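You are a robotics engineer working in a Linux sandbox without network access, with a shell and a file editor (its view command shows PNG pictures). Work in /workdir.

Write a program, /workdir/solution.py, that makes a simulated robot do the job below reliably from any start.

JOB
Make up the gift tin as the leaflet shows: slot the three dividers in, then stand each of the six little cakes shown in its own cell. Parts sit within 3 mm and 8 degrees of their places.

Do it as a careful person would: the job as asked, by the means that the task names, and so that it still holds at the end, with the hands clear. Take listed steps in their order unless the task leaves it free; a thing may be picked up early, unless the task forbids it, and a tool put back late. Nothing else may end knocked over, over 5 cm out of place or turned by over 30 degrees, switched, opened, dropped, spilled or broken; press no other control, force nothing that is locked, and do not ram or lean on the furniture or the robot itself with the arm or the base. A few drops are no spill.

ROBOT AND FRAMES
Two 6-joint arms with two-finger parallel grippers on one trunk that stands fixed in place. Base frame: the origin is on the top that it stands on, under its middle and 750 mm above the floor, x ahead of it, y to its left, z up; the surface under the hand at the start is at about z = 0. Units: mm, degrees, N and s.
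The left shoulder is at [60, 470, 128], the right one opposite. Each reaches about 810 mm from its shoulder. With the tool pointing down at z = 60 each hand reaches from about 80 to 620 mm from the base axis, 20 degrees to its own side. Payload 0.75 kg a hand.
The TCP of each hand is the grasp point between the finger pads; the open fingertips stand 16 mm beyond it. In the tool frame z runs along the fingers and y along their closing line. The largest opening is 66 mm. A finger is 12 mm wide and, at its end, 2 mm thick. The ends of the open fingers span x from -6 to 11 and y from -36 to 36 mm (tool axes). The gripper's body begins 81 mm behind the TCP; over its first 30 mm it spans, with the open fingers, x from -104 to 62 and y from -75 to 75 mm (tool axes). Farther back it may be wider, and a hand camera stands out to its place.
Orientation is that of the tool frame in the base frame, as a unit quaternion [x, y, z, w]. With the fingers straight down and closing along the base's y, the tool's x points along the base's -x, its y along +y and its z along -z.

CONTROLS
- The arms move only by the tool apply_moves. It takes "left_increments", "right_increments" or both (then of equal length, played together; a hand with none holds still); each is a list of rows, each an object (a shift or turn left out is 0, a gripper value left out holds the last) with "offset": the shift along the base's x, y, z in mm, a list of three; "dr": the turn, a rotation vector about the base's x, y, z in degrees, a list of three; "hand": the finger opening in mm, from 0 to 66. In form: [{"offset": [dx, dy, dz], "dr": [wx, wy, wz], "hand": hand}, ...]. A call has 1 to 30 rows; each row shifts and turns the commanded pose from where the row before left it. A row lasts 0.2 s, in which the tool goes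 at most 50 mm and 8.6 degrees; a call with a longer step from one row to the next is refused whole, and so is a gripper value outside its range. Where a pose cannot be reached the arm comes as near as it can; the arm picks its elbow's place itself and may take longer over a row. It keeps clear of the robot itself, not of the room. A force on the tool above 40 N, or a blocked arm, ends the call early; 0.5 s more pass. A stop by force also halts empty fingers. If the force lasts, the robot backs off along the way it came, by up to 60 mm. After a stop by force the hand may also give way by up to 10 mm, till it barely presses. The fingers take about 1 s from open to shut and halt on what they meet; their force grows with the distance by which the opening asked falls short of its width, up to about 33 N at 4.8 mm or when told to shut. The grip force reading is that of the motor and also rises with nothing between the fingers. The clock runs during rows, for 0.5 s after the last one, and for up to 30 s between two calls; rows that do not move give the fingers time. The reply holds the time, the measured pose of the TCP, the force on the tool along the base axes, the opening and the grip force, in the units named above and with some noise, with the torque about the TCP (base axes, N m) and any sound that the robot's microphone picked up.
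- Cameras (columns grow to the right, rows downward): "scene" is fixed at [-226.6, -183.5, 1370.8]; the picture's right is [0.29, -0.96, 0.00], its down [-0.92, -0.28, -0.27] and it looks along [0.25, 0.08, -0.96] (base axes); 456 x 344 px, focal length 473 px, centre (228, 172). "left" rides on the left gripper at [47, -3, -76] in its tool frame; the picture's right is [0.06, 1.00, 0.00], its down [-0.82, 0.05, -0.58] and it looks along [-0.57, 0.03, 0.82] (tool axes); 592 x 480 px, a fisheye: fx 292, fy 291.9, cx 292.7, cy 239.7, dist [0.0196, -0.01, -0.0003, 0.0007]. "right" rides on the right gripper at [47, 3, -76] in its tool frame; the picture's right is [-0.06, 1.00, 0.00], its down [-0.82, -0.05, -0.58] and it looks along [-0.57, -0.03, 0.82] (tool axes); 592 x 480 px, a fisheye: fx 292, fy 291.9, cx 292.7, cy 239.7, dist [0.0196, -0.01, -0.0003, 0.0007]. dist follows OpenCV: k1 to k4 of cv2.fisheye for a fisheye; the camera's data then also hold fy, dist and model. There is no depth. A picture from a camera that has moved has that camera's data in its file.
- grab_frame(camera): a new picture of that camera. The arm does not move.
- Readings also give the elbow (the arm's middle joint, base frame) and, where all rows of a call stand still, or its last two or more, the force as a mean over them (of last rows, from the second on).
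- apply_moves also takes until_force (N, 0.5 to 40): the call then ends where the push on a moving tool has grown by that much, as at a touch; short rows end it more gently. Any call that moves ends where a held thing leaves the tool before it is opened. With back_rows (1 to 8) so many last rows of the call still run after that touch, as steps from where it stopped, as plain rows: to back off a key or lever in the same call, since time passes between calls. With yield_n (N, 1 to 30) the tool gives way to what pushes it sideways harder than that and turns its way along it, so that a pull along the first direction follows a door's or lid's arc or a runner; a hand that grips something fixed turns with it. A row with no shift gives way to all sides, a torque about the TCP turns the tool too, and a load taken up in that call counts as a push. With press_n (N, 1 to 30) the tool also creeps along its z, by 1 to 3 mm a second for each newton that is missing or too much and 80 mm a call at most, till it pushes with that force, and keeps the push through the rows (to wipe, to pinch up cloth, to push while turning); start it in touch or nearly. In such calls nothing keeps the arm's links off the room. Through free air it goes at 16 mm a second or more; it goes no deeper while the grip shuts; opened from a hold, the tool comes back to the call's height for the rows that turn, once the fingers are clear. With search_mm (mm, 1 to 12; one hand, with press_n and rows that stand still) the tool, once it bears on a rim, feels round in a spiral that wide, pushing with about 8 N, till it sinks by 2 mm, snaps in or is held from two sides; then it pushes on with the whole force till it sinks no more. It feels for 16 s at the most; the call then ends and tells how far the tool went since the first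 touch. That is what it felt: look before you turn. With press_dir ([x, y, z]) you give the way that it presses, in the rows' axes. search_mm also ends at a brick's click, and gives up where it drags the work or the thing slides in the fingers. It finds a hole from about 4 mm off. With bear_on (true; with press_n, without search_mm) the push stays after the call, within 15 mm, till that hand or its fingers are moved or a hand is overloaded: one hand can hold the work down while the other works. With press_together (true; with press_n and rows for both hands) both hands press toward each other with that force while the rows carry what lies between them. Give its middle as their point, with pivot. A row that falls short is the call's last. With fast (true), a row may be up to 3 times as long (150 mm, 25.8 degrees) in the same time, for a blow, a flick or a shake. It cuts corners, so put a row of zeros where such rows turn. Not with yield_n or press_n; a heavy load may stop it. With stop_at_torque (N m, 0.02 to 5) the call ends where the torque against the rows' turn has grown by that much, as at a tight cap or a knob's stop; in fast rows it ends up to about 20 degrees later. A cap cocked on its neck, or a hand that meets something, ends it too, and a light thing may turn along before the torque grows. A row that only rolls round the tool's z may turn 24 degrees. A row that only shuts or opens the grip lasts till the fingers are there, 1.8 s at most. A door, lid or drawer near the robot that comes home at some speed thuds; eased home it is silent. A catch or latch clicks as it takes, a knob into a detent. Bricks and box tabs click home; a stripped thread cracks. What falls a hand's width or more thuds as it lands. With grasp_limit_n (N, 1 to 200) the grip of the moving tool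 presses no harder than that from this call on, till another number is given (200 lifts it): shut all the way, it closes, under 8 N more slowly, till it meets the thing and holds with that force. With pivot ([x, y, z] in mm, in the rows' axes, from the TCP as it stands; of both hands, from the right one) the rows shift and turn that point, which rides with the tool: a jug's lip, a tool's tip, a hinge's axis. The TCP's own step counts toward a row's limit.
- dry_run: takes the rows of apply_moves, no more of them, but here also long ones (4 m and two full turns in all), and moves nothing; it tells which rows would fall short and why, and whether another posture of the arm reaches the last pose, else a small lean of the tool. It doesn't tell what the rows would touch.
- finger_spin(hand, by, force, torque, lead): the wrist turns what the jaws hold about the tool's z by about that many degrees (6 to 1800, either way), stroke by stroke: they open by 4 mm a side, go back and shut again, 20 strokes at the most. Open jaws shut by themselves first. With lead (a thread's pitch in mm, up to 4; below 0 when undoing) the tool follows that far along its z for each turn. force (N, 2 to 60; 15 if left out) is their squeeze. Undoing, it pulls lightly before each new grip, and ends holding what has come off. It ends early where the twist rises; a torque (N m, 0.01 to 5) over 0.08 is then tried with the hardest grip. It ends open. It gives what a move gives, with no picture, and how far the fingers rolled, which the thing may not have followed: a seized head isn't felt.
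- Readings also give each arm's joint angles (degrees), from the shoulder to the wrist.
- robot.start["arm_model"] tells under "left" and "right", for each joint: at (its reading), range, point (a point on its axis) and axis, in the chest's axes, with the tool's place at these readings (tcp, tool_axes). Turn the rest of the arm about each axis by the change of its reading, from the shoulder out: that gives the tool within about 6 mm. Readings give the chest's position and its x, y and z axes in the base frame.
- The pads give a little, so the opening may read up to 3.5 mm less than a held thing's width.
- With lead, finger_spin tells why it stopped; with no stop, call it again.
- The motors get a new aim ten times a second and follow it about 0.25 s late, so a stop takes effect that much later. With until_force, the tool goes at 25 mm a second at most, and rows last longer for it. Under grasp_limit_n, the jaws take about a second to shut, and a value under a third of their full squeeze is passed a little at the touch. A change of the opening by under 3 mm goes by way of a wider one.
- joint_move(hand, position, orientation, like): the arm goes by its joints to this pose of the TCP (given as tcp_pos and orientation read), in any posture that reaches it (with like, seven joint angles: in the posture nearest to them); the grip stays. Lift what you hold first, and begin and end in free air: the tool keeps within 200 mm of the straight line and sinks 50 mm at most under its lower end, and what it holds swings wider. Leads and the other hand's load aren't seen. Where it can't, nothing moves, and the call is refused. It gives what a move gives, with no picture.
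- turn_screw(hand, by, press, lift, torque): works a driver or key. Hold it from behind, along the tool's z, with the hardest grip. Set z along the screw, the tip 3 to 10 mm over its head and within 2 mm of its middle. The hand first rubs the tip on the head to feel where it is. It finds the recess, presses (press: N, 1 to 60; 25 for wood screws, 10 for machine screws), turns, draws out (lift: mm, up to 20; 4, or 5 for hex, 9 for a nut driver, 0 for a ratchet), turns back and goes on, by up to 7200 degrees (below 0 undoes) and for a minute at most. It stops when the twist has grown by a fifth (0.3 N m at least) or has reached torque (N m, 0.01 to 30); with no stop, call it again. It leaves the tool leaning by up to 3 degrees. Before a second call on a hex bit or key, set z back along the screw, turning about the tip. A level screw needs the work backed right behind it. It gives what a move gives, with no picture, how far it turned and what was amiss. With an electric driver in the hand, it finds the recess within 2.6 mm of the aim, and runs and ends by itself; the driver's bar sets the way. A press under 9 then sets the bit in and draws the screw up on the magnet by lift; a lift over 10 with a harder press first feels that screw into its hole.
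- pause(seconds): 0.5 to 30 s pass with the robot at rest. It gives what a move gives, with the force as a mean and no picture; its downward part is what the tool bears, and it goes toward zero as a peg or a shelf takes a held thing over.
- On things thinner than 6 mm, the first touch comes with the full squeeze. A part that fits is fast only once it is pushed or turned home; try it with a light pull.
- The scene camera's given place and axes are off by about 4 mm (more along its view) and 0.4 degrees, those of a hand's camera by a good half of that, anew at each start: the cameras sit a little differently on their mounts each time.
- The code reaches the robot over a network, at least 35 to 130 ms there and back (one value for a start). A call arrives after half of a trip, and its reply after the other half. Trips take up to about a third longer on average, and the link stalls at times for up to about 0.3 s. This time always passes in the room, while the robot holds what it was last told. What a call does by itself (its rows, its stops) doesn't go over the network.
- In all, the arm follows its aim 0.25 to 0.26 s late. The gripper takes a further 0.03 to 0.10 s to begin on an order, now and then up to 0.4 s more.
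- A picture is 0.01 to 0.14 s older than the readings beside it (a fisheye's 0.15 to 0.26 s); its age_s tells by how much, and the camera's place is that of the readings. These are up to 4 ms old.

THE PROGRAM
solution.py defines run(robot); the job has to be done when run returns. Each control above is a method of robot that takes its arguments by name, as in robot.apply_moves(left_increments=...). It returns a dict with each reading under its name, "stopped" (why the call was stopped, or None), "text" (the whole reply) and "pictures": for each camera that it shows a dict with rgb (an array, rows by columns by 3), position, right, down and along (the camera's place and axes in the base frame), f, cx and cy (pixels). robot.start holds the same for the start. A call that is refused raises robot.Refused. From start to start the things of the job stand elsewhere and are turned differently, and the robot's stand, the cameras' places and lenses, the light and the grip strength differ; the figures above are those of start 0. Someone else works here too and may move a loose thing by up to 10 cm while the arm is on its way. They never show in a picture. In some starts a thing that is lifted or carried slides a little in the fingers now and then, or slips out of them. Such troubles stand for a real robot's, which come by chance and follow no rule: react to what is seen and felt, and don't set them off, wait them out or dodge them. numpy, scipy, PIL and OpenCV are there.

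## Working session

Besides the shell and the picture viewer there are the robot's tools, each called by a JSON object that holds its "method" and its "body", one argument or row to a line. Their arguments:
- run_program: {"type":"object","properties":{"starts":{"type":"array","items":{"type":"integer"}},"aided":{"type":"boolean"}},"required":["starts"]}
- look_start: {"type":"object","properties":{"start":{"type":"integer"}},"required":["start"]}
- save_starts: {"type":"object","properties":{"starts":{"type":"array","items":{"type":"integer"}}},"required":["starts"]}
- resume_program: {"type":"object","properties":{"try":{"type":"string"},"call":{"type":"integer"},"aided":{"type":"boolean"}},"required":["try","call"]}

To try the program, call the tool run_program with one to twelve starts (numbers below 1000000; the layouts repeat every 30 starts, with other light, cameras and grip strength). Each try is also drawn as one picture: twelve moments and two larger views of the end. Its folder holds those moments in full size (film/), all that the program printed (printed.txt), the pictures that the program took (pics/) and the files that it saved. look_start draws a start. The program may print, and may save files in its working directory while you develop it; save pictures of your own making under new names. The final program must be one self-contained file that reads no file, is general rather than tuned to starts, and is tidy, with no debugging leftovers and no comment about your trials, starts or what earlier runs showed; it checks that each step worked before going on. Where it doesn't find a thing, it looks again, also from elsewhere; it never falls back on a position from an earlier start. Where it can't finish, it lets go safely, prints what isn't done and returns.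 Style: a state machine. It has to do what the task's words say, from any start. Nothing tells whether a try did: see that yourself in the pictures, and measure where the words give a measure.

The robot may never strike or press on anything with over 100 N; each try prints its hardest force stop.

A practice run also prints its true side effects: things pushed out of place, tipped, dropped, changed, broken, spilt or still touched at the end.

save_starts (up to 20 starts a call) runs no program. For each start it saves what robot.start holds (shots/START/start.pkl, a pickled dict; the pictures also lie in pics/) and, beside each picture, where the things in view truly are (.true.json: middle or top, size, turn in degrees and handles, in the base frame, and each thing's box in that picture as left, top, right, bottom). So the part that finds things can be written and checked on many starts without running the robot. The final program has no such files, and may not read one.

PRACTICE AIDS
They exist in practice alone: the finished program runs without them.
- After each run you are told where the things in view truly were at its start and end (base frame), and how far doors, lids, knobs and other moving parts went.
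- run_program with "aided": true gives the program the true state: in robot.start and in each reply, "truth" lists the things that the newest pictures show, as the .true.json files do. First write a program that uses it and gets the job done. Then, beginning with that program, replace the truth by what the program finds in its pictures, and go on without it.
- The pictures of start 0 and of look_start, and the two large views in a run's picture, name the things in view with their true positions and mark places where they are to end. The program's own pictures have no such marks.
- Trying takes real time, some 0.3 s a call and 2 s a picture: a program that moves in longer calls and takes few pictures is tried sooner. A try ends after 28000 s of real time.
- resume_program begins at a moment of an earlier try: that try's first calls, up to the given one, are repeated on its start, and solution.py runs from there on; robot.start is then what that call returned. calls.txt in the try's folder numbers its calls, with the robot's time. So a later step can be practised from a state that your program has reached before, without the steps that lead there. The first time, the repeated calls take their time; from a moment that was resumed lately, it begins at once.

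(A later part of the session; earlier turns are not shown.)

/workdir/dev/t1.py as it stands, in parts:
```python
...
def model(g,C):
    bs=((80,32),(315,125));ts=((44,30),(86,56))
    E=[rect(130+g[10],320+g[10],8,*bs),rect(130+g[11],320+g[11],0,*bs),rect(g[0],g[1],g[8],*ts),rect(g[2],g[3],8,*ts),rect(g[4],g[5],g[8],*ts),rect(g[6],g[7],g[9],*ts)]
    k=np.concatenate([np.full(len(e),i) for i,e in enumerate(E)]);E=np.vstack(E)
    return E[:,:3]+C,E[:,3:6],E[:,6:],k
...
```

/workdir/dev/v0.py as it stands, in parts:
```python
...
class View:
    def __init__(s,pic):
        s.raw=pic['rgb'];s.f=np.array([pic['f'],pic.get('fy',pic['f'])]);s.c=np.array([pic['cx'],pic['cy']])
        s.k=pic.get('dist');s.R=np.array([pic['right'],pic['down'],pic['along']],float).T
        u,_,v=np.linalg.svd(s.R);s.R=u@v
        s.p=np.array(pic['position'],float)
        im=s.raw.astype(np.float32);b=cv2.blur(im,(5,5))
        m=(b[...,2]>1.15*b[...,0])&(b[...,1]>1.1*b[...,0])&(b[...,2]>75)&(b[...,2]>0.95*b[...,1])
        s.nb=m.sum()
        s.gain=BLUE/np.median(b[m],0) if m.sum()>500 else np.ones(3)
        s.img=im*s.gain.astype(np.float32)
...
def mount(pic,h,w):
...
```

```bash
cd /workdir; df -h . | tail -1; mkdir -p src; cat > src/10_geometry.py <<'E'
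"""Make up the gift tin: slot the three dividers in, then stand the six cakes in their cells.

The arms' readings are off by millimetres and degrees, so all fine work is done by sight.
Each picture of a hand's camera is matched to the edges of the board and the tin; that tells
where the hand truly is and teaches the arm its own errors. The job itself is a state machine.
Units are mm and degrees throughout.
"""
import itertools
from collections import namedtuple

import cv2
import numpy as np
from scipy import linalg, ndimage
from scipy.spatial.transform import Rotation

# ---------------------------------------------------------------- geometry

X, Y, Z = np.eye(3)


def turn(vector):
    """Rotation matrix of a rotation vector."""
    return cv2.Rodrigues(np.radians(np.asarray(vector, float)))[0]


def turn_vector(matrix):
    return Rotation.from_matrix(matrix).as_rotvec(degrees=True)


def unit(vectors):
    return vectors / (np.linalg.norm(vectors, axis=-1, keepdims=True) + 1e-12)


def angle_between(a, b):
    return np.degrees(np.arccos(np.clip(unit(a) @ unit(b), -1, 1)))


def heading(vector):
    return np.degrees(np.arctan2(vector[1], vector[0]))


def wrap(angle, period=360):
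    return (angle + period / 2) % period - period / 2


def ramp(values, zero_at, one_at):
    return np.clip((values - zero_at) / (one_at - zero_at), 0, 1)


class Pose:
    """A frame: its origin p and its axes, the columns of R."""

    def __init__(self, p=(0, 0, 0), R=np.eye(3)):
        self.p = np.array(p, float)
        self.R = R

    def __matmul__(self, other):
        return Pose(self.p + self.R @ other.p, self.R @ other.R)

    def inverse(self):
        return Pose(-self.p @ self.R, self.R.T)

    def to_world(self, points):
        return np.asarray(points, float) @ self.R.T + self.p

    def to_local(self, points):
        return (np.asarray(points, float) - self.p) @ self.R

    def shifted(self, shift):
        return Pose(self.p + shift, self.R)

    def nudged(self, step):
        """Shifted by step[:3] and turned about its origin by step[3:6]."""
        return Pose(self.p + step[:3], turn(step[3:6]) @ self.R)

    def slid(self, step):
        """Moved in the level plane by (x, y, yaw)."""
        return Pose(self.p + (step[0], step[1], 0), turn(Z * step[2]) @ self.R)

    def step_from(self, other):
        return np.r_[self.p - other.p, turn_vector(self.R @ other.R.T)]

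    @property
    def tilt(self):
        return angle_between(self.R[:, 2], Z)


def pointing_down(place, yaw=0.0, lean=0.0):
    """Tool pose with the fingers down; a positive lean makes its camera look more steeply."""
    return Pose(place, turn(Z * yaw) @ turn(Y * (180 + lean)))


class Box(namedtuple("Box", "pose half")):
    def distance(self, points):
        beyond = np.abs(self.pose.to_local(points)) - self.half
        return np.linalg.norm(np.maximum(beyond, 0), axis=-1) + np.minimum(beyond.max(-1), 0)

    def hides(self, eye, points):
        start = self.pose.to_local(eye)
        way = self.pose.to_local(points) - start + 1e-9
        crossings = (np.array([-1, 1])[:, None, None] * self.half - start) / way
        enter, leave = crossings.min(0).max(1), crossings.max(0).min(1)
        return (enter < leave) & (enter > 0) & (enter < 0.98)


class Post(namedtuple("Post", "foot radius height")):
    def distance(self, points):
        side = np.linalg.norm(points[..., :2] - self.foot[:2], axis=-1) - self.radius
        above = points[..., 2] - self.height
        return np.hypot(np.maximum(side, 0), np.maximum(above, 0)) + np.minimum(np.maximum(side, above), 0)


E
cat > src/20_vision.py <<'E'
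# ---------------------------------------------------------------- pictures

BOARD_RGB = np.array([120.0, 155.0, 175.0])  # pictures are balanced so that the board has this colour


def chroma(rgb):
    """Log red/green, log blue/green and brightness."""
    rgb = rgb + 4
    return np.log(rgb[..., 0] / rgb[..., 1]), np.log(rgb[..., 2] / rgb[..., 1]), rgb.max(-1)


def is_board(rgb):
    r, b, v = chroma(rgb)
    return ramp(r, -0.08, -0.15) * ramp(r, -0.45, -0.38) * ramp(b, 0.02, 0.06) * ramp(v, 45, 65)


def is_wood(rgb):
    r, b, v = chroma(rgb)
    return ramp(r, 0.04, 0.1) * ramp(b, -0.15, -0.25) * ramp(b, -0.75, -0.6) * ramp(v, 50, 80)


def is_tin(rgb):
    r, b, v = chroma(rgb)
    return ramp(r, 0, -0.08) * ramp(b, 0.08, 0.03) * ramp(b, -0.5, -0.4) * ramp(v, 135, 115)


def is_lining(rgb):
    r, b, v = chroma(rgb)
    return (ramp(r, -0.2, -0.13) * ramp(r, 0.12, 0.06) * ramp(b, -0.3, -0.22) * ramp(b, 0.04, -0.02)
            * ramp(v, 55, 80))


def brighter(inside, outside):
    return ramp(outside.sum(-1) / (inside.sum(-1) + 10), 1.15, 1.4)


def board_top_edge(inside, outside):
    return is_board(inside) * is_wood(outside)


def board_foot_edge(inside, outside):
    r, b, _ = chroma(inside)
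    return ramp(r, 0.05, -0.05) * ramp(b, -0.25, -0.1) * is_wood(outside)


def tin_outer_edge(inside, outside):
    return is_tin(inside) * is_board(outside) * brighter(inside, outside)


def tin_inner_edge(inside, outside):
    return is_tin(inside) * is_lining(outside) * brighter(inside, outside)


def finger_edge(inside, outside):
    return ramp(inside.max(-1), 130, 100) * brighter(inside, outside)


class View:
    """A colour-balanced picture with its camera."""

    def __init__(self, picture, gain=np.ones(3)):
        self.focal = np.array([picture["f"], picture.get("fy", picture["f"])])
        self.centre = np.array([picture["cx"], picture["cy"]])
        self.fisheye = picture.get("dist")
        axes = np.array([picture["right"], picture["down"], picture["along"]], float).T
        self.camera = Pose(picture["position"], Rotation.from_matrix(axes).as_matrix())
        rgb = np.asarray(picture["rgb"], np.float32)
        smooth = cv2.blur(rgb, (5, 5))
        r, g, b = cv2.split(smooth)
        board = (b > 1.15 * r) & (g > 1.1 * r) & (b > 0.95 * g) & (b > 75)
        self.gain = BOARD_RGB / np.median(smooth[board], 0) if board.sum() > 1500 else gain
        self.rgb = rgb * self.gain.astype(np.float32)
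        self.usable = np.zeros(rgb.shape[:2], np.uint8)
        self.usable[3:-3, 3:-3] = 1

    def distort(self, angle):
        return 1 + np.polyval(np.r_[self.fisheye[::-1], 0], angle ** 2)

    def pixels(self, points):
        """Where points given in the camera's own frame appear."""
        if self.fisheye is None:
            return points[..., :2] / np.maximum(points[..., 2:], 1) * self.focal + self.centre
        radius = np.linalg.norm(points[..., :2], axis=-1, keepdims=True) + 1e-9
        angle = np.arctan2(radius, points[..., 2:])
        return points[..., :2] * (angle * self.distort(angle) / radius) * self.focal + self.centre

    def project(self, points):
        return self.pixels(self.camera.to_local(points))

    def rays(self, pixels):
        flat = (np.asarray(pixels, float) - self.centre) / self.focal
        depth = np.ones_like(flat[..., :1])
        if self.fisheye is not None:
            angle = seen = np.linalg.norm(flat, axis=-1, keepdims=True)
            for _ in range(4):
                angle = seen / self.distort(angle)
            flat, depth = unit(flat) * np.sin(angle), np.cos(angle)
        return unit(np.concatenate([flat, depth], -1)) @ self.camera.R.T

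    def at_height(self, pixels, height):
        rays = self.rays(pixels)
        return self.camera.p + rays * (height - self.camera.p[2]) / np.minimum(rays[..., 2:], -1e-3)

    def sample(self, pixels, image=None):
        image = self.rgb if image is None else image
        grid = np.clip(pixels, -50, 5000).astype(np.float32).reshape(len(pixels), -1, 2)
        return cv2.remap(image, grid, None, cv2.INTER_LINEAR).reshape(pixels.shape[:-1] + image.shape[2:])

    def shows(self, pixels):
        return self.sample(pixels, self.usable) > 0

    def find_edges(self, pixels, normals, reach, test, gap):
        """Offset along each normal to the likeliest edge that passes test, and the trust in it."""
        steps = np.arange(-reach - gap - 2, reach + gap + 3)
        along = normals[:, None, None, ::-1] * (-1, 1) * np.array([-1.5, 0, 1.5])[:, None]
        lines = pixels[:, None] + normals[:, None] * steps[:, None]
        profile = ndimage.gaussian_filter1d(self.sample(lines[:, :, None] + along).mean(2), 0.7, axis=1)
        at = np.arange(gap + 2, len(steps) - gap - 2)
        inside, outside = profile[:, at - gap], profile[:, at + gap]
        change, gradient = unit(outside - inside), np.gradient(profile, axis=1)
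        before, slope, after = ((gradient[:, at + k] * change).sum(2) for k in (-1, 0, 1))
        trust = test(inside, outside) * (slope >= before) * (slope > after) * ramp(slope, 2, 7)
        trust = trust * self.shows(lines[:, at])
        score = trust * np.sqrt(np.abs(slope)) * np.exp(-(steps[at] / reach) ** 2)
        best = np.arange(len(pixels)), score.argmax(1)
        fraction = 0.5 * (before - after)[best] / np.minimum((before - 2 * slope + after)[best], -1e-6)
        return steps[at][best[1]] + np.clip(fraction, -0.5, 0.5), trust[best]


class Edge(namedtuple("Edge", "points along outward test gap weight", defaults=(3, 1.0))):
    """Points on a thing's outline, with the colour test for its two sides."""

    def where(self, keep):
        return self._replace(points=self.points[keep], along=self.along[keep], outward=self.outward[keep])


def straight_edges(lines, test, spacing, **options):
    """An Edge through all the given (start, end, outward) lines."""
    parts = []
    for start, end, outward in lines:
        way = np.subtract(end, start)
        count = max(2, int(np.linalg.norm(way) / spacing))
        parts.append([np.linspace(start, end, count), np.tile(unit(way), (count, 1)), np.tile(outward, (count, 1))])
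    return Edge(*(np.vstack(column) for column in zip(*parts)), test, **options)


Match = namedtuple("Match", "x information pull found")


def match_edges(terms, prior, reaches):
    """Fit parameters x, believed to be zero with covariance prior, to edges in pictures.

    A term is (view, outline, place): place(x) is the thing's pose in the camera's frame and
    outline(eye) lists its edges as seen from eye. The result holds, for each term, how many
    of the points in view were found on their edges, and how many were looked for.
    """
    x = np.zeros(len(prior))
    stiffness = np.linalg.inv(prior)
    for reach in reaches:
        measured = [measure_edges(view, outline, place(x), reach) for view, outline, place in terms]

        def misses(guess):
            return [((view.pixels(place(guess).to_world(seen[:, :3])) - seen[:, 3:5]) * seen[:, 5:7]).sum(1)
                    for (view, _, place), seen in zip(terms, measured)]

        noise = max(0.5, reach / 6)
        trust = np.concatenate([seen[:, 7] * seen[:, 8] for seen in measured])
        for _ in range(3):
            miss = np.concatenate(misses(x))
            slopes = np.array([np.concatenate(misses(x + 1e-3 * step)) - miss for step in np.eye(len(x))]) / 1e-3
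            weighted = slopes * trust / (4 * (noise ** 2 + miss ** 2))
            information = weighted @ slopes.T
            pull = information @ x - weighted @ miss
            x = np.linalg.solve(information + stiffness, pull)
    found = [(((seen[:, 7] > 0.3) & (np.abs(miss) < 1.2)).sum(), len(seen)) for seen, miss in zip(measured, misses(x))]
    return Match(x, information, pull, np.array(found))


def measure_edges(view, outline, pose, reach):
    """One row for each edge point in view: the point, where it was found, the normal, trust and weight."""
    rows = [np.zeros((0, 9))]
    for edge in outline(pose.inverse().p):
        if len(edge.points):
            edge = edge.where(view.shows(view.pixels(pose.to_world(edge.points))))
        if not len(edge.points):
            continue
        pixels, ahead, out = (view.pixels(pose.to_world(edge.points + 0.1 * step))
                              for step in (0, edge.along, edge.outward))
        normals = unit(ahead - pixels)[:, ::-1] * (-1, 1)
        normals *= np.sign(((out - pixels) * normals).sum(1, keepdims=True))
        offset, trust = view.find_edges(pixels, normals, reach, edge.test, edge.gap)
        rows.append(np.c_[edge.points, pixels + normals * offset[:, None], normals, trust,
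                          np.full(len(trust), edge.weight)])
    return np.vstack(rows)


def spread(*sigmas):
    return np.diag(np.square(np.array(sigmas, float)))


E
cat > src/30_arm.py <<'E'
# ---------------------------------------------------------------- the arms

OPEN = 66.0
TIP = np.array([3.1, 0.0, 16.0])  # middle between the fingertips, tool frame

# Corners of one finger in the tool frame; y counts from the face of its tip.
FINGER_BLADE = np.array([(8, 0, 16), (8, 2, 16), (-1.8, 0, 16), (-1.8, 2, 16), (20, 27, -42), (20, 6, -42),
                         (-23, 6, -42), (-23, 27, -42)])
FINGER_ROOT = np.array([(x, y, z) for x, z in ((28, -40), (34, -52), (-23, -42), (-31, -68), (10, -80))
                        for y in (6, 29)])
FINGER_LINES = [((8.7, 3.5, 12.4), (14.82, 16.82, -18.2), (1, 0.5, 1)),
                ((6, -0.1, 16), (0, -0.1, 16), (0, -1, 0)),
                ((-3.46, 0.33, 11.4), (-17.73, 4.32, -27.7), (0, -1, 0))]


class Blocked(Exception):
    """A move met something, or has no clear way."""


def on_finger(points, opening, side):
    return (np.asarray(points, float) + Y * opening / 2) * (1, side, 1)


class Linkage:
    """Kinematics of one arm: waist, shoulder, elbow, forearm roll, wrist bend, wrist roll."""

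    def __init__(self, model, chest):
        points = np.array(model["point"], float)
        self.sense = np.sign(model["axis"][0][2])
        self.shoulder = points[1] + chest
        upper_arm = points[3] - points[1]
        self.upper = np.linalg.norm(upper_arm)
        self.fore = np.linalg.norm(points[5] - points[3])
        self.hand = np.linalg.norm(model["tcp"] - points[5])
        outward = turn(Z * self.sense * model["at"][0])[:, 0]
        self.kink = np.degrees(np.arctan2(upper_arm @ outward, upper_arm[2])) - model["at"][1]
        self.limits = np.delete(np.array(model["range"], float), 2, 0) + (6, -6)
        self.limits[2, 0] = self.kink + 17  # short of a stretched elbow
        self.limits[4, 0] = 14  # short of a straight wrist

    def chain(self, q):
        """Points on the six joints, their axes, and the tool's pose."""
        waist = turn(Z * self.sense * q[0])
        elbow = self.shoulder + waist @ turn(Y * (q[1] + self.kink))[:, 2] * self.upper
        forearm = waist @ turn(Y * (q[1] + q[2])) @ turn(Z * self.sense * q[3])
        wrist = elbow + forearm[:, 2] * self.fore
        tool = forearm @ turn(Y * q[4]) @ turn(Z * self.sense * q[5])
        points = np.array([self.shoulder, self.shoulder, elbow, wrist, wrist, wrist])
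        axes = np.array([self.sense * Z, waist[:, 1], waist[:, 1], self.sense * forearm[:, 2], forearm[:, 1],
                         self.sense * tool[:, 2]])
        return points, axes, Pose(wrist + tool[:, 2] * self.hand, tool)

    def tool(self, q):
        return self.chain(q)[2]

    def jacobian(self, q):
        points, axes, tool = self.chain(q)
        return np.c_[np.radians(np.cross(axes, tool.p - points)), axes].T

    def joints(self, pose):
        wrist = pose.p - self.hand * pose.R[:, 2] - self.shoulder
        span = np.linalg.norm(wrist)

        def corner(near, far):
            return np.degrees(np.arccos(np.clip((near ** 2 + span ** 2 - far ** 2) / (2 * near * span), -1, 1)))

        shoulder = angle_between(wrist, Z) - corner(self.upper, self.fore) - self.kink
        forearm = angle_between(wrist, Z) + corner(self.fore, self.upper)
        rest = (turn(Z * heading(wrist)) @ turn(Y * forearm)).T @ pose.R
        return np.array([self.sense * heading(wrist), shoulder, forearm - shoulder, self.sense * heading(rest[:, 2]),
                         angle_between(rest[:, 2], Z), self.sense * heading((-rest[2, 0], rest[2, 1]))])

    def margin(self, q):
        """Degrees left to the nearest joint limit."""
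        return min((q - self.limits[:, 0]).min(), (self.limits[:, 1] - q).min())


class Calibration:
    """Gaussian process over the joint angles for the true tool pose less the one that is read."""

    JOINT_OFFSET = np.array([1.5, 1.2, 1.5, 3.5, 3.5, 5.0]) ** 2
    JOINT_WAVE = 0.35 ** 2
    CONSTANT = np.array([4, 4, 1, 0.15, 0.15, 0.6]) ** 2
    REGIONAL = np.array([1.2, 1.2, 1.0, 0.2, 0.2, 0.2]) ** 2
    LOCAL = np.array([0.35, 0.35, 0.3, 0.08, 0.08, 0.08]) ** 2

    def __init__(self, linkage):
        self.linkage = linkage
        self.joints, self.jacobians = np.zeros((0, 6)), np.zeros((0, 6, 6))
        self.information, self.pulls = [], []
        self.weights, self.precision = np.zeros(0), np.zeros((0, 0))

    def kernel(self, q, jacobian, others, jacobians):
        apart = (others - q) ** 2
        by_joint = self.JOINT_OFFSET + self.JOINT_WAVE * np.exp(-apart / (2 * 45 ** 2))
        distance = apart @ np.array([1, 1, 0.4, 0.2, 0.2, 0.05])[:, None]
        direct = (self.CONSTANT + self.REGIONAL * np.exp(-distance / (2 * 20 ** 2))
                  + self.LOCAL * np.exp(-np.sqrt(distance) / 2))
        blocks = (jacobian * by_joint[:, None]) @ jacobians.transpose(0, 2, 1) + direct[:, None] * np.eye(6)
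        return blocks.transpose(1, 0, 2).reshape(6, -1)

    def error(self, q):
        return self.kernel(q, self.linkage.jacobian(q), self.joints, self.jacobians) @ self.weights

    def doubt(self, q):
        jacobian = self.linkage.jacobian(q)
        shared = self.kernel(q, jacobian, self.joints, self.jacobians)
        return self.kernel(q, jacobian, q[None], jacobian[None]) - shared @ self.precision @ shared.T

    def learn(self, q, information, pull):
        self.joints = np.r_[self.joints, [q]]
        self.jacobians = np.r_[self.jacobians, [self.linkage.jacobian(q)]]
        self.information.append(information)
        self.pulls.append(pull)
        gram = np.vstack([self.kernel(*seen, self.joints, self.jacobians) for seen in zip(self.joints, self.jacobians)])
        gram += np.diag(np.tile(self.LOCAL / 6, len(self.joints)))
        information = linalg.block_diag(*self.information)
        solved = np.linalg.solve(np.eye(len(gram)) + information @ gram, np.c_[np.concatenate(self.pulls), information])
        self.weights, self.precision = solved[:, 0], solved[:, 1:]


class Lag:
    """Kalman filter for how far each joint rests behind its command: a sag plus or minus friction."""

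    def __init__(self):
        self.state = np.c_[np.zeros(6), (0.3, 0.5, 0.45, 0.2, 0.18, 0.33)]
        self.covariance = np.tile(spread(1.0, 0.08), (6, 1, 1))

    def expected(self, direction):
        return self.state[:, 0] + self.state[:, 1] * direction

    def forget(self, degrees):
        self.covariance[:, 0, 0] += degrees ** 2

    def learn(self, moved, lag):
        self.forget(0.02 + 0.015 * np.abs(moved).max())
        for state, covariance, travel, behind in zip(self.state, self.covariance, moved, lag):
            if abs(travel) > 0.15:
                row = np.array([1, np.sign(travel)])
                gain = covariance @ row / (row @ covariance @ row + 0.12 ** 2)
                state += gain * (behind - row @ state)
                state[1] = np.clip(state[1], 0.05, 1.0)
                covariance -= np.outer(gain, row @ covariance)
            else:
                state[0] = np.clip(state[0], behind - state[1] - 0.2, behind + state[1] + 0.2)


class Arm:
    """One arm with its gripper and camera. Poses are true ones, not readings."""

    def __init__(self, robot, side, readings):
        self.robot, self.side, self.readings = robot, side, readings
        self.linkage = Linkage(robot.start["arm_model"][side], np.array(robot.start["chest position"]))
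        self.calibration = Calibration(self.linkage)
        self.lag = Lag()
        self.command = self.reading
        self.mount = self.reading.inverse() @ View(robot.start["pictures"][side]).camera
        self.gain = np.ones(3)

    @property
    def reading(self):
        return Pose(self.readings[self.side + "_tcp_pos"],
                    Rotation.from_quat(self.readings[self.side + "_orientation"]).as_matrix())

    @property
    def opening(self):
        return self.readings[self.side + "_gripper_width"]

    @property
    def joints(self):
        return self.linkage.joints(self.reading)

    @property
    def pose(self):
        return self.reading.nudged(self.calibration.error(self.joints))

    def pose_at(self, q):
        return self.linkage.tool(q).nudged(self.calibration.error(q))

    def solve(self, pose):
        """Joint readings at which the tool truly has this pose."""
        q = self.linkage.joints(pose)
        for _ in range(2):
            q = self.linkage.joints(pose.nudged(-self.calibration.error(q)))
        return q

    def send(self, rows, **options):
        reply = self.robot.apply_moves(**{self.side + "_increments": rows}, **options)
        self.readings.update(reply)
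        return reply["stopped"]

    def follow(self, path, touching=False):
        """Go through joint postures, one a row, commanding each joint ahead by its lag."""
        start = self.joints
        path = np.array(path)
        rows, direction = [], np.zeros(6)
        for k, q in enumerate(path):
            travel = path[min(k + 2, len(path) - 1)] - (path[k - 3] if k > 2 else start)
            direction = np.where(np.abs(travel) > 0.04, np.sign(travel), direction)
            target = self.linkage.tool(q + self.lag.expected(direction))
            step = target.step_from(self.command)
            parts = int(max(np.linalg.norm(step[:3]) / 48, np.linalg.norm(step[3:]) / 8.4)) + 1
            rows += [{"offset": (step[:3] / parts).tolist(), "dr": (step[3:] / parts).tolist()}] * parts
            self.command = target
        rows.append({"offset": [0, 0, 0]})
        for first in range(0, len(rows), 30):
            stopped = self.send(rows[first:first + 30])
            if stopped:
                self.command = self.reading
                self.lag = Lag()
                raise Blocked(f"the {self.side} arm stopped: {stopped}")
        if not touching:
            moved = self.joints - start
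            self.lag.learn(np.where(len(path) > 4, np.ptp(path, axis=0) * direction, moved),
                           self.linkage.joints(self.command) - self.joints)

    def line(self, goal, pace=12.0, touching=False):
        """Straight move at so many mm a row."""
        start = self.pose
        step = goal.step_from(start)
        count = int(max(np.linalg.norm(step[:3]), 3 * np.linalg.norm(step[3:])) / pace) + 1
        path = [self.solve(start.nudged(step * (k + 1) / count)) for k in range(count)]
        if min(map(self.linkage.margin, path)) < min(-5, self.linkage.margin(self.joints) - 1):
            raise Blocked(f"out of the {self.side} arm's reach")
        self.follow(path, touching)

    def settle(self, goal, tolerance=0.8, weights=(1, 1, 1, 1, 1, 1), tries=6, touching=False):
        """Creep to a pose, each time with the fewest joints that will do, as each sticks and slips."""
        weights = np.array(weights, float)
        for _ in range(tries):
            miss = goal.step_from(self.pose) * weights
            if np.linalg.norm(miss) < tolerance:
                return True
            jacobian = self.linkage.jacobian(self.joints) * weights[:, None]
            options = []
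            for used in itertools.product((0, 1), repeat=6):
                if any(used):
                    step = np.linalg.lstsq(jacobian * used, miss, rcond=None)[0]
                    real = np.where(np.abs(step) < 0.15, 0.15 * np.sign(step), step) * used
                    cost = np.sum((jacobian @ real - miss) ** 2) + np.sum((0.07 * jacobian * used) ** 2)
                    options.append((cost, real))
            self.follow([self.joints + min(options, key=lambda option: option[0])[1]], touching)
        return np.linalg.norm(goal.step_from(self.pose) * weights) < tolerance

    def grip(self, opening, force=200):
        self.send([{"hand": float(np.clip(opening, 0, OPEN))}, {"offset": [0, 0, 0]}], grasp_limit_n=force)

    def photograph(self):
        view = View(self.robot.grab_frame(camera=self.side)["pictures"][self.side], self.gain)
        self.gain = view.gain
        view.camera = self.pose @ self.mount
        return view

    def mask_gripper(self, view):
        rows, columns = np.indices(view.usable.shape)
        view.usable[np.hypot(columns - view.centre[0], rows - view.centre[1]) > 1.02 * view.focal[0]] = 0
        view.usable[-40:] = 0
        for part, side in itertools.product((FINGER_BLADE, FINGER_ROOT), (-1, 1)):
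            corners = view.pixels(self.mount.to_local(on_finger(part, max(self.opening, 0), side)))
            outline = cv2.convexHull(corners.round().astype(np.int32))
            cv2.fillConvexPoly(view.usable, outline, 0)
            cv2.polylines(view.usable, [outline], True, 0, 7)

    def find_mount(self, view):
        """Learn from the fingers' outline how the camera sits on the gripper."""
        lines = [(on_finger(start, self.opening, side), on_finger(end, self.opening, side), on_finger(out, 0, side))
                 for start, end, out in FINGER_LINES for side in (-1, 1)]
        edges = [straight_edges(lines, finger_edge, 1.5)]
        match = match_edges([(view, lambda eye: edges, lambda x: self.mount.nudged(x).inverse())],
                            spread(2, 2, 3, 0.15, 0.15, 0.15), (20, 10, 5, 3))
        good = match.found[0, 0] > 0.6 * match.found[0, 1]
        if good:
            self.mount = self.mount.nudged(match.x)
        return good


E
cat > src/40_things.py <<'E'
# ---------------------------------------------------------------- the things

BOARD_HALF, BOARD_TOP = (130.0, 320.0), 8.0
TIN_RIM_HALF, TIN_FOOT_HALF, TIN_INNER_HALF = (62.1, 91.6), (60.8, 90.3), (58.9, 88.4)
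TIN_FLOOR, TIN_RIM = 13.0, 36.0  # heights over the table
CELL = 59.0


def rectangle(half, height, test, spacing, facing=1, **options):
    a, b = half
    lines = [((side * a, 4 - b, height), (side * a, b - 4, height), facing * side * X) for side in (-1, 1)]
    lines += [((4 - a, side * b, height), (a - 4, side * b, height), facing * side * Y) for side in (-1, 1)]
    return straight_edges(lines, test, spacing, **options)


def faces(edge, eye):
    """How squarely the eye sees the wall at each point of a level edge; below 0 it is behind it."""
    sight = eye - edge.points
    return (sight * edge.outward).sum(1) / np.maximum(sight[:, 2], 1)


BOARD_EDGES = (rectangle(np.subtract(BOARD_HALF, 0.5), BOARD_TOP, board_top_edge, 8),
               rectangle(np.add(BOARD_HALF, 0.4), 0, board_foot_edge, 8))
TIN_EDGES = (rectangle(TIN_RIM_HALF, TIN_RIM - 0.15, tin_outer_edge, 3, gap=2),
             rectangle(TIN_FOOT_HALF, BOARD_TOP, tin_outer_edge, 3),
             rectangle(TIN_INNER_HALF, TIN_RIM, tin_inner_edge, 3, -1, gap=2),
             rectangle(TIN_INNER_HALF, TIN_FLOOR, tin_inner_edge, 3, -1))


def board_outline(eye):
    top, foot = BOARD_EDGES
    return [top.where(faces(top, eye) < 0), foot.where(faces(foot, eye) > 0)]


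def tin_outline(eye):
    def off_guides(edge):
        x, y = np.abs(edge.points[:, :2].T)
        return (x > 8) & (np.abs(y - CELL / 2) > 8)

    rim, foot, lip, floor = TIN_EDGES
    return [rim.where(faces(rim, eye) < 0), foot.where(faces(foot, eye) > 0.12),
            lip.where((faces(lip, eye) < -0.03) & off_guides(lip)),
            floor.where((faces(floor, eye) > 0.1) & off_guides(floor))]


class Scene:
    def look(self, arm):
        view = arm.photograph()
        arm.mask_gripper(view)
        q, tool = arm.joints, arm.pose
        doubt = arm.calibration.doubt(q) + spread(0.4, 0.4, 0.4, 0.15, 0.15, 0.15)
        terms = [(view, board_outline, lambda x: (tool.nudged(x) @ arm.mount).inverse() @ self.board),
                 (view, tin_outline, lambda x: (tool.nudged(x) @ arm.mount).inverse() @ self.tin)]
        match = match_edges(terms, doubt, (45, 30, 15, 6, 3) if doubt[5, 5] > 1 else (10, 5, 3))
        true = tool.nudged(match.x)
        arm.calibration.learn(q, match.information, match.pull + match.information @ (true.step_from(arm.reading) - match.x))
        view.camera = arm.pose @ arm.mount
        trace('look', arm.side, match.x, match.found.ravel(), view=view)
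        return view


E
cat > src/dev_head.py <<'E'
import pickle as _pickle, time as _time, traceback as _tb
np.set_printoptions(precision=2, suppress=True, linewidth=220)
_DEV = dict(calls=[], views={}, out=None, robot=None, truth={}, hook=None)
def trace(*a, view=None, **k):
    n = _DEV['robot'].n if _DEV['robot'] else 0
    line = '[%d %.0fs] ' % (n, _DEV.get('t', 0)) + ' '.join('%.2f' % x if isinstance(x, (float, np.floating)) else (str(x.p) + str(turn_vector(x.R)) if isinstance(x, Pose) else str(x)) for x in a)
    if _DEV['out']: _DEV['out'].write(line + '\n'); _DEV['out'].flush()
    if view is not None:
        view.n = n
        _DEV['views'][n] = (view.camera.p, view.camera.R, np.packbits(view.usable), view.gain)
    if _DEV['hook']: _DEV['hook'](n, a, view, k)
class _Rec:
    def __init__(s, robot):
        s._r = robot; s.start = robot.start; s.Refused = robot.Refused; s.n = 0
        _DEV['calls'].append(('start', {}, s._slim(robot.start)))
    def _slim(s, r):
        r = dict(r)
        if r.get('pictures'): r['pictures'] = {c: {k: v for k, v in p.items() if k != 'rgb'} for c, p in r['pictures'].items()}
        return r
    def __getattr__(s, name):
        def f(**k):
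            s.n += 1
            try:
                r = getattr(s._r, name)(**k)
            except s.Refused as e:
                _DEV['calls'].append((name, k, str(e))); trace('REFUSED', e); raise
            _DEV['calls'].append((name, k, s._slim(r)))
            _DEV['t'] = r.get('time_s', _DEV.get('t', 0))
            extra = [l for l in r.get('text', '').split('\n') if not l.startswith(('left_', 'right_', 'time_s', 'chest', 'taken')) and 'joints allow' not in l and l.strip()]
            if extra: trace('TEXT', ' | '.join(extra)[:500])
            for t in r.get('truth') or []:
                if 'size' in t and name == 'grab_frame':
                    key = (t['name'], tuple(t['centre']), t['yaw'], t['tilt'])
                    if key not in _DEV['truth']:
                        _DEV['truth'][key] = 1; trace('   TRUE', *key, t['foot_top_z'])
            return r
        return f
def _dev_run(robot, body):
    _DEV['out'] = open('trace.txt', 'w'); rec = _DEV['robot'] = _Rec(robot)
    for t in robot.start.get('truth') or []:
        if 'size' in t: _DEV['truth'][(t['name'], tuple(t['centre']), t['yaw'], t['tilt'])] = 1
    t0, c0 = _time.time(), _time.process_time()
    try:
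        body(rec)
    except Exception:
        trace(_tb.format_exc()); print(_tb.format_exc()[-900:])
    finally:
        trace('real', _time.time() - t0, 'cpu', _time.process_time() - c0)
        _pickle.dump((_DEV['calls'], _DEV['views']), open('calls.pkl', 'wb'))
E
cat > src/exp1.py <<'E'
def body(robot):
    readings=dict(robot.start);L,R=Arm(robot,'left',readings),Arm(robot,'right',readings)
    sc=Scene();t=[t for t in robot.start['truth'] if t['name']=='gift tin'][0]
    sc.board=sc.tin=Pose(t['centre'][:2]+[0]);c=sc.tin.p
    for a,s in((L,1),(R,-1)):
        a.line(pointing_down((250,s*400,200)),40)
        trace('mount',a.find_mount(a.photograph()),a.mount)
    R.line(pointing_down(c+(0,-150,130),90),40);sc.look(R)
    R.line(pointing_down(c+(0,-60,90),90),40);sc.look(R)
    L.line(pointing_down(c+(-20,165,130)),40);sc.look(L)
    L.grip(24)
    tip=Pose(-TIP)
    g=pointing_down(c+(0,165,20))@tip
    L.line(g.shifted(Z*25));sc.look(L)
    def settle(a,g,**k):
        n=robot.n;ok=a.settle(g,**k);trace('settle',ok,robot.n-n,g.step_from(a.pose))
    settle(L,g.shifted(Z*25));sc.look(L)
    L.line(g,6);trace('after line',g.step_from(L.pose));settle(L,g);sc.look(L);sc.look(R)
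    L.grip(0);trace('grip',L.opening,readings['left_grip_force']);sc.look(L);sc.look(R)
    L.line(g.shifted(Z*45),5);sc.look(L);sc.look(R)
    R.line(pointing_down(c+(-110,-170,70),55),40)
    g=pointing_down(c+(0,0,25),-90)@tip
    L.line(g.shifted(Z*45),25);sc.look(L)
    L.line(g.shifted(Z*28),6);settle(L,g.shifted(Z*28),tolerance=.6);sc.look(L);settle(L,g.shifted(Z*26),tolerance=.5,tries=10);sc.look(L);sc.look(R)
    for z in (22,18,12,6,1):
        L.line(g.shifted(Z*z),3,True);trace('after line',g.shifted(Z*z).step_from(L.pose),readings['left_force']);sc.look(L)
    sc.look(R)
    L.grip(20);L.line(g.shifted(Z*45),8);L.grip(66);sc.look(L);sc.look(R)
    rng=np.random.default_rng(1)
    for i in range(8):
        gg=g.shifted(Z*45+rng.normal(size=3)*3);L.line(gg,4);trace('after line',gg.step_from(L.pose));settle(L,gg,tolerance=.5,tries=10)
    trace(L.lag.state)
    robot.grab_frame(camera='scene')
def run(robot): _dev_run(robot,body)
E
cat src/[1-4]*.py src/dev_head.py src/exp1.py > solution.py
```

```text
/dev/vda        252G  1.8G   80G   3% /
```

{"method": "run_program", "body": {
  "starts": [21],
  "aided": true
}}

```text
start 21: the program ran to its end; ended at 132 s after 134 calls; force stops 0; side effects: none; picture: runs/006_start21/film.png
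truly, at the start (base frame, mm): long divider middle [290.0, 170.0, 21.0], turned -180.0 degrees; short divider middle [290.0, 220.0, 21.0], turned -180.0 degrees; short divider middle [290.0, 270.0, 21.0], turned -180.0 degrees; pink fondant cake middle [128.0, -4.0, 16.0], turned 126.0 degrees; chocolate truffle middle [290.0, -140.0, 25.0], turned 81.0 degrees; green macaron middle [362.0, -206.0, 23.0], turned 81.0 degrees; lemon fondant cake middle [362.0, -272.0, 24.0], turned 90.0 degrees; raspberry dome middle [149.0, -169.0, 20.0], turned -96.0 degrees; coconut ball middle [311.0, -202.0, 25.0], turned 8.0 degrees; apricot dome middle [362.0, -140.0, 24.0], turned 72.0 degrees; gift tin middle [290.0, 5.0, 22.0], turned -90.0 degrees; purple macaron middle [218.0, -140.0, 23.0], turned 90.0 degrees; blue pastry board middle [290.0, 5.0, 9.0], turned -90.0 degrees; gift tin leaflet middle [556.0, 35.0, 133.0], turned -95.0 degrees
truly, at the end (base frame, mm): long divider middle [291.0, 6.0, 25.0], turned 90.0 degrees; short divider middle [290.0, 220.0, 21.0], turned -180.0 degrees; short divider middle [290.0, 270.0, 21.0], turned -180.0 degrees; pink fondant cake middle [128.0, -4.0, 16.0], turned 126.0 degrees; chocolate truffle middle [290.0, -140.0, 25.0], turned 81.0 degrees; green macaron middle [362.0, -206.0, 23.0], turned 81.0 degrees; lemon fondant cake middle [362.0, -272.0, 24.0], turned 90.0 degrees; raspberry dome middle [149.0, -169.0, 20.0], turned -96.0 degrees; coconut ball middle [311.0, -202.0, 25.0], turned 8.0 degrees; purple macaron middle [218.0, -140.0, 23.0], turned 90.0 degrees; gift tin middle [291.0, 6.0, 22.0], turned -90.0 degrees; blue pastry board middle [290.0, 5.0, 9.0], turned -90.0 degrees; apricot dome middle [362.0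, -140.0, 24.0], turned 72.0 degrees; gift tin leaflet middle [556.0, 35.0, 133.0], turned -95.0 degrees
```

```bash
cd /workdir; d=$(ls -d runs/* | tail -1); echo $d; cat $d/trace.txt; ls $d/pics | grep png | tr '\n' ' '
```

```text
runs/006_start21
[2 2s] mount True [ 47.    -3.53 -79.14][-28.15 -26.44  83.6 ]
[4 4s] mount True [ 45.69   5.39 -78.33][-26.88 -28.54  90.17]
[6 8s] look right [ 2.87  1.18  1.99 -2.31 -3.42  4.69] [112 136 249 343]
[8 10s] look right [ 1.48  0.61 -0.46  0.21 -0.11  0.14] [ 89 105 199 257]
[10 12s] look left [-2.8   4.12  2.19  0.77  0.9  -0.87] [53 53 65 72]
[13 16s] look left [ 0.17  0.58  0.13 -0.26  0.14  0.34] [20 20 37 63]
[16 19s] settle True 3 [-0.39 -0.14  0.14  0.05 -0.43 -0.02]
[17 19s] look left [ 0.38  0.23  0.06 -0.09  0.08  0.19] [20 20 43 64]
[18 21s] after line [-1.02  0.3  -0.96 -0.27  0.1   0.06]
[20 23s] settle True 2 [-0.63 -0.29  0.25 -0.15  0.1  -0.17]
[21 23s] look left [ 0.25  0.15 -0.48  0.02  0.09  0.12] [14 15 36 39]
[22 23s] look right [-0.07 -0.   -0.39 -0.08  0.03  0.01] [ 89 105 181 256]
[23 25s] grip 1.20 26.00
[24 25s]    TRUE long divider (290.0, 170.0, 21.0) -180.00 1 [8.0, 35.0]
[24 25s] look left [ 0.94 -0.26 -0.24  0.16  0.22  0.15] [22 23 66 70]
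[25 25s] look right [-0.02 -0.04 -0.04 -0.02  0.    0.01] [ 89 105 183 256]
[27 28s]    TRUE long divider (289.0, 169.0, 65.0) -180.00 0 [51.0, 78.0]
[27 28s] look left [ 1.41 -0.4  -0.38  0.12  0.08  0.24] [ 24  25  99 120]
[28 28s] look right [ 0.06 -0.12  0.09 -0.    0.01 -0.  ] [ 64 105 184 256]
[31 34s]    TRUE long divider (291.0, 8.0, 67.0) 90.00 2 [54.0, 81.0]
[31 34s] look left [ 2.24  0.84 -0.01  0.11  0.01  0.42] [ 30  30  89 121]
[38 41s] settle False 6 [ 0.15 -0.3   0.5  -0.37 -0.17  0.23]
[39 41s]    TRUE long divider (290.0, 8.0, 55.0) 90.00 1 [41.0, 69.0]
[39 41s] look left [-0.21 -0.11  0.11  0.03  0.09 -0.09] [ 27  27  81 110]
[47 50s] settle True 8 [ 0.21 -0.29 -0.05 -0.16  0.02 -0.04]
[48 50s]    TRUE long divider (290.0, 8.0, 53.0) 90.00 1 [39.0, 67.0]
[48 50s] look left [ 0.21 -0.17  0.01  0.03  0.05 -0.04] [ 24  26  82 111]
[49 50s] look right [ 0.22  0.98  0.04  0.1   0.13 -0.22] [ 34  77 197 342]
[50 51s] after line [-0.58  1.34 -2.51  0.31  0.16  0.14] [0.1, -1.1, 4.0]
[51 51s]    TRUE long divider (291.0, 6.0, 52.0) 90.00 1 [37.0, 66.0]
[51 51s] look left [ 0.2   0.09 -0.01  0.07  0.01 -0.05] [ 26  26  80 108]
[52 53s] after line [-0.34  1.42 -1.59  0.52  0.09 -0.02] [-1.5, 1.7, 2.3]
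[53 53s]    TRUE long divider (291.0, 6.0, 47.0) 90.00 1 [32.0, 62.0]
[53 53s] look left [ 0.11  0.14 -0.08  0.07 -0.02 -0.06] [ 24  24  80 106]
[54 54s] after line [-0.73  1.53 -2.82  0.49  0.1  -0.  ] [-0.1, -0.7, 4.5]
[55 54s]    TRUE long divider (291.0, 6.0, 42.0) 90.00 1 [27.0, 57.0]
[55 54s] look left [-0.18 -0.04 -0.06 -0.01 -0.01 -0.04] [ 23  24  77 102]
[56 56s] after line [-0.44  1.58 -2.05  0.49  0.27  0.15] [-0.2, -0.8, 2.6]
[57 56s]    TRUE long divider (291.0, 6.0, 35.0) 90.00 1 [20.0, 50.0]
[57 56s] look left [-0.41  0.02  0.02 -0.02  0.06  0.1 ] [22 24 70 96]
[58 57s] after line [-0.43  1.47 -1.25  0.34  0.25  0.09] [0.0, -2.1, 3.0]
[59 57s]    TRUE long divider (291.0, 6.0, 29.0) 90.00 1 [15.0, 44.0]
[59 57s]    TRUE gift tin (291.0, 6.0, 22.0) -90.00 0 [8.0, 36.0]
[59 57s] look left [-0.35  0.02 -0.02 -0.05  0.06  0.04] [19 23 62 90]
[60 57s] look right [-0.1  -0.67 -0.23  0.02 -0.07  0.1 ] [ 31  77 210 342]
[64 62s]    TRUE long divider (291.0, 6.0, 25.0) 90.00 0 [12.0, 38.0]
[64 62s] look left [-0.57 -0.26 -0.01  0.    0.    0.04] [ 76  88 165 208]
[65 62s] look right [-0.08 -0.46 -0.17 -0.01  0.06  0.08] [ 52  79 264 342]
[66 64s] after line [-1.19  1.6   0.36  0.15 -0.01  0.09]
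[76 74s] settle False 10 [-0.2   0.81 -0.47  0.08 -0.25  0.02]
[77 75s] after line [-1.01 -0.02  0.75 -0.27 -0.09  0.02]
[85 83s] settle True 8 [-0.2   0.19 -0.06 -0.35 -0.17 -0.06]
[86 84s] after line [ 0.91 -0.59 -1.3  -0.1  -0.25  0.02]
[91 89s] settle True 5 [ 0.05 -0.41 -0.15  0.14  0.16  0.01]
[92 90s] after line [ 1.43 -0.09 -3.18  0.22  0.24  0.02]
[102 100s] settle False 10 [-0.25  0.9  -0.65  0.21  0.57  0.  ]
[103 101s] after line [-1.06  0.94 -3.64  0.13  0.49 -0.16]
[109 107s] settle True 6 [ 0.1  -0.34 -0.08 -0.11  0.24  0.01]
[110 108s] after line [ 0.68 -0.53  0.47 -0.01 -0.17  0.01]
[112 110s] settle True 2 [ 0.06 -0.14  0.39  0.15 -0.01  0.01]
[113 112s] after line [-0.94 -0.    0.98 -0.1  -0.09  0.01]
[122 120s] settle True 9 [-0.15  0.3  -0.13 -0.02 -0.17  0.01]
[123 122s] after line [ 1.27  0.95  0.64 -0.02 -0.17  0.02]
[133 132s] settle False 10 [ 0.2  -0.48 -0.45 -0.43  0.23  0.01]
[133 132s] [[ 0.5   0.28]
 [-1.11  0.64]
 [ 0.61  0.23]
 [-1.23  0.06]
 [-0.95  0.05]
 [ 0.78  0.19]]
[134 132s] real 90.68 cpu 3.16
000_left.png 000_right.png 000_scene.png 002_left.png 004_right.png 007_right.png 009_right.png 011_left.png 015_left.png 020_left.png 024_left.png 025_right.png 028_left.png 029_right.png 031_left.png 032_right.png 036_left.png 045_left.png 056_left.png 057_right.png 059_left.png 062_left.png 064_left.png 066_left.png 068_left.png 069_right.png 074_left.png 075_right.png 156_scene.png 
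```

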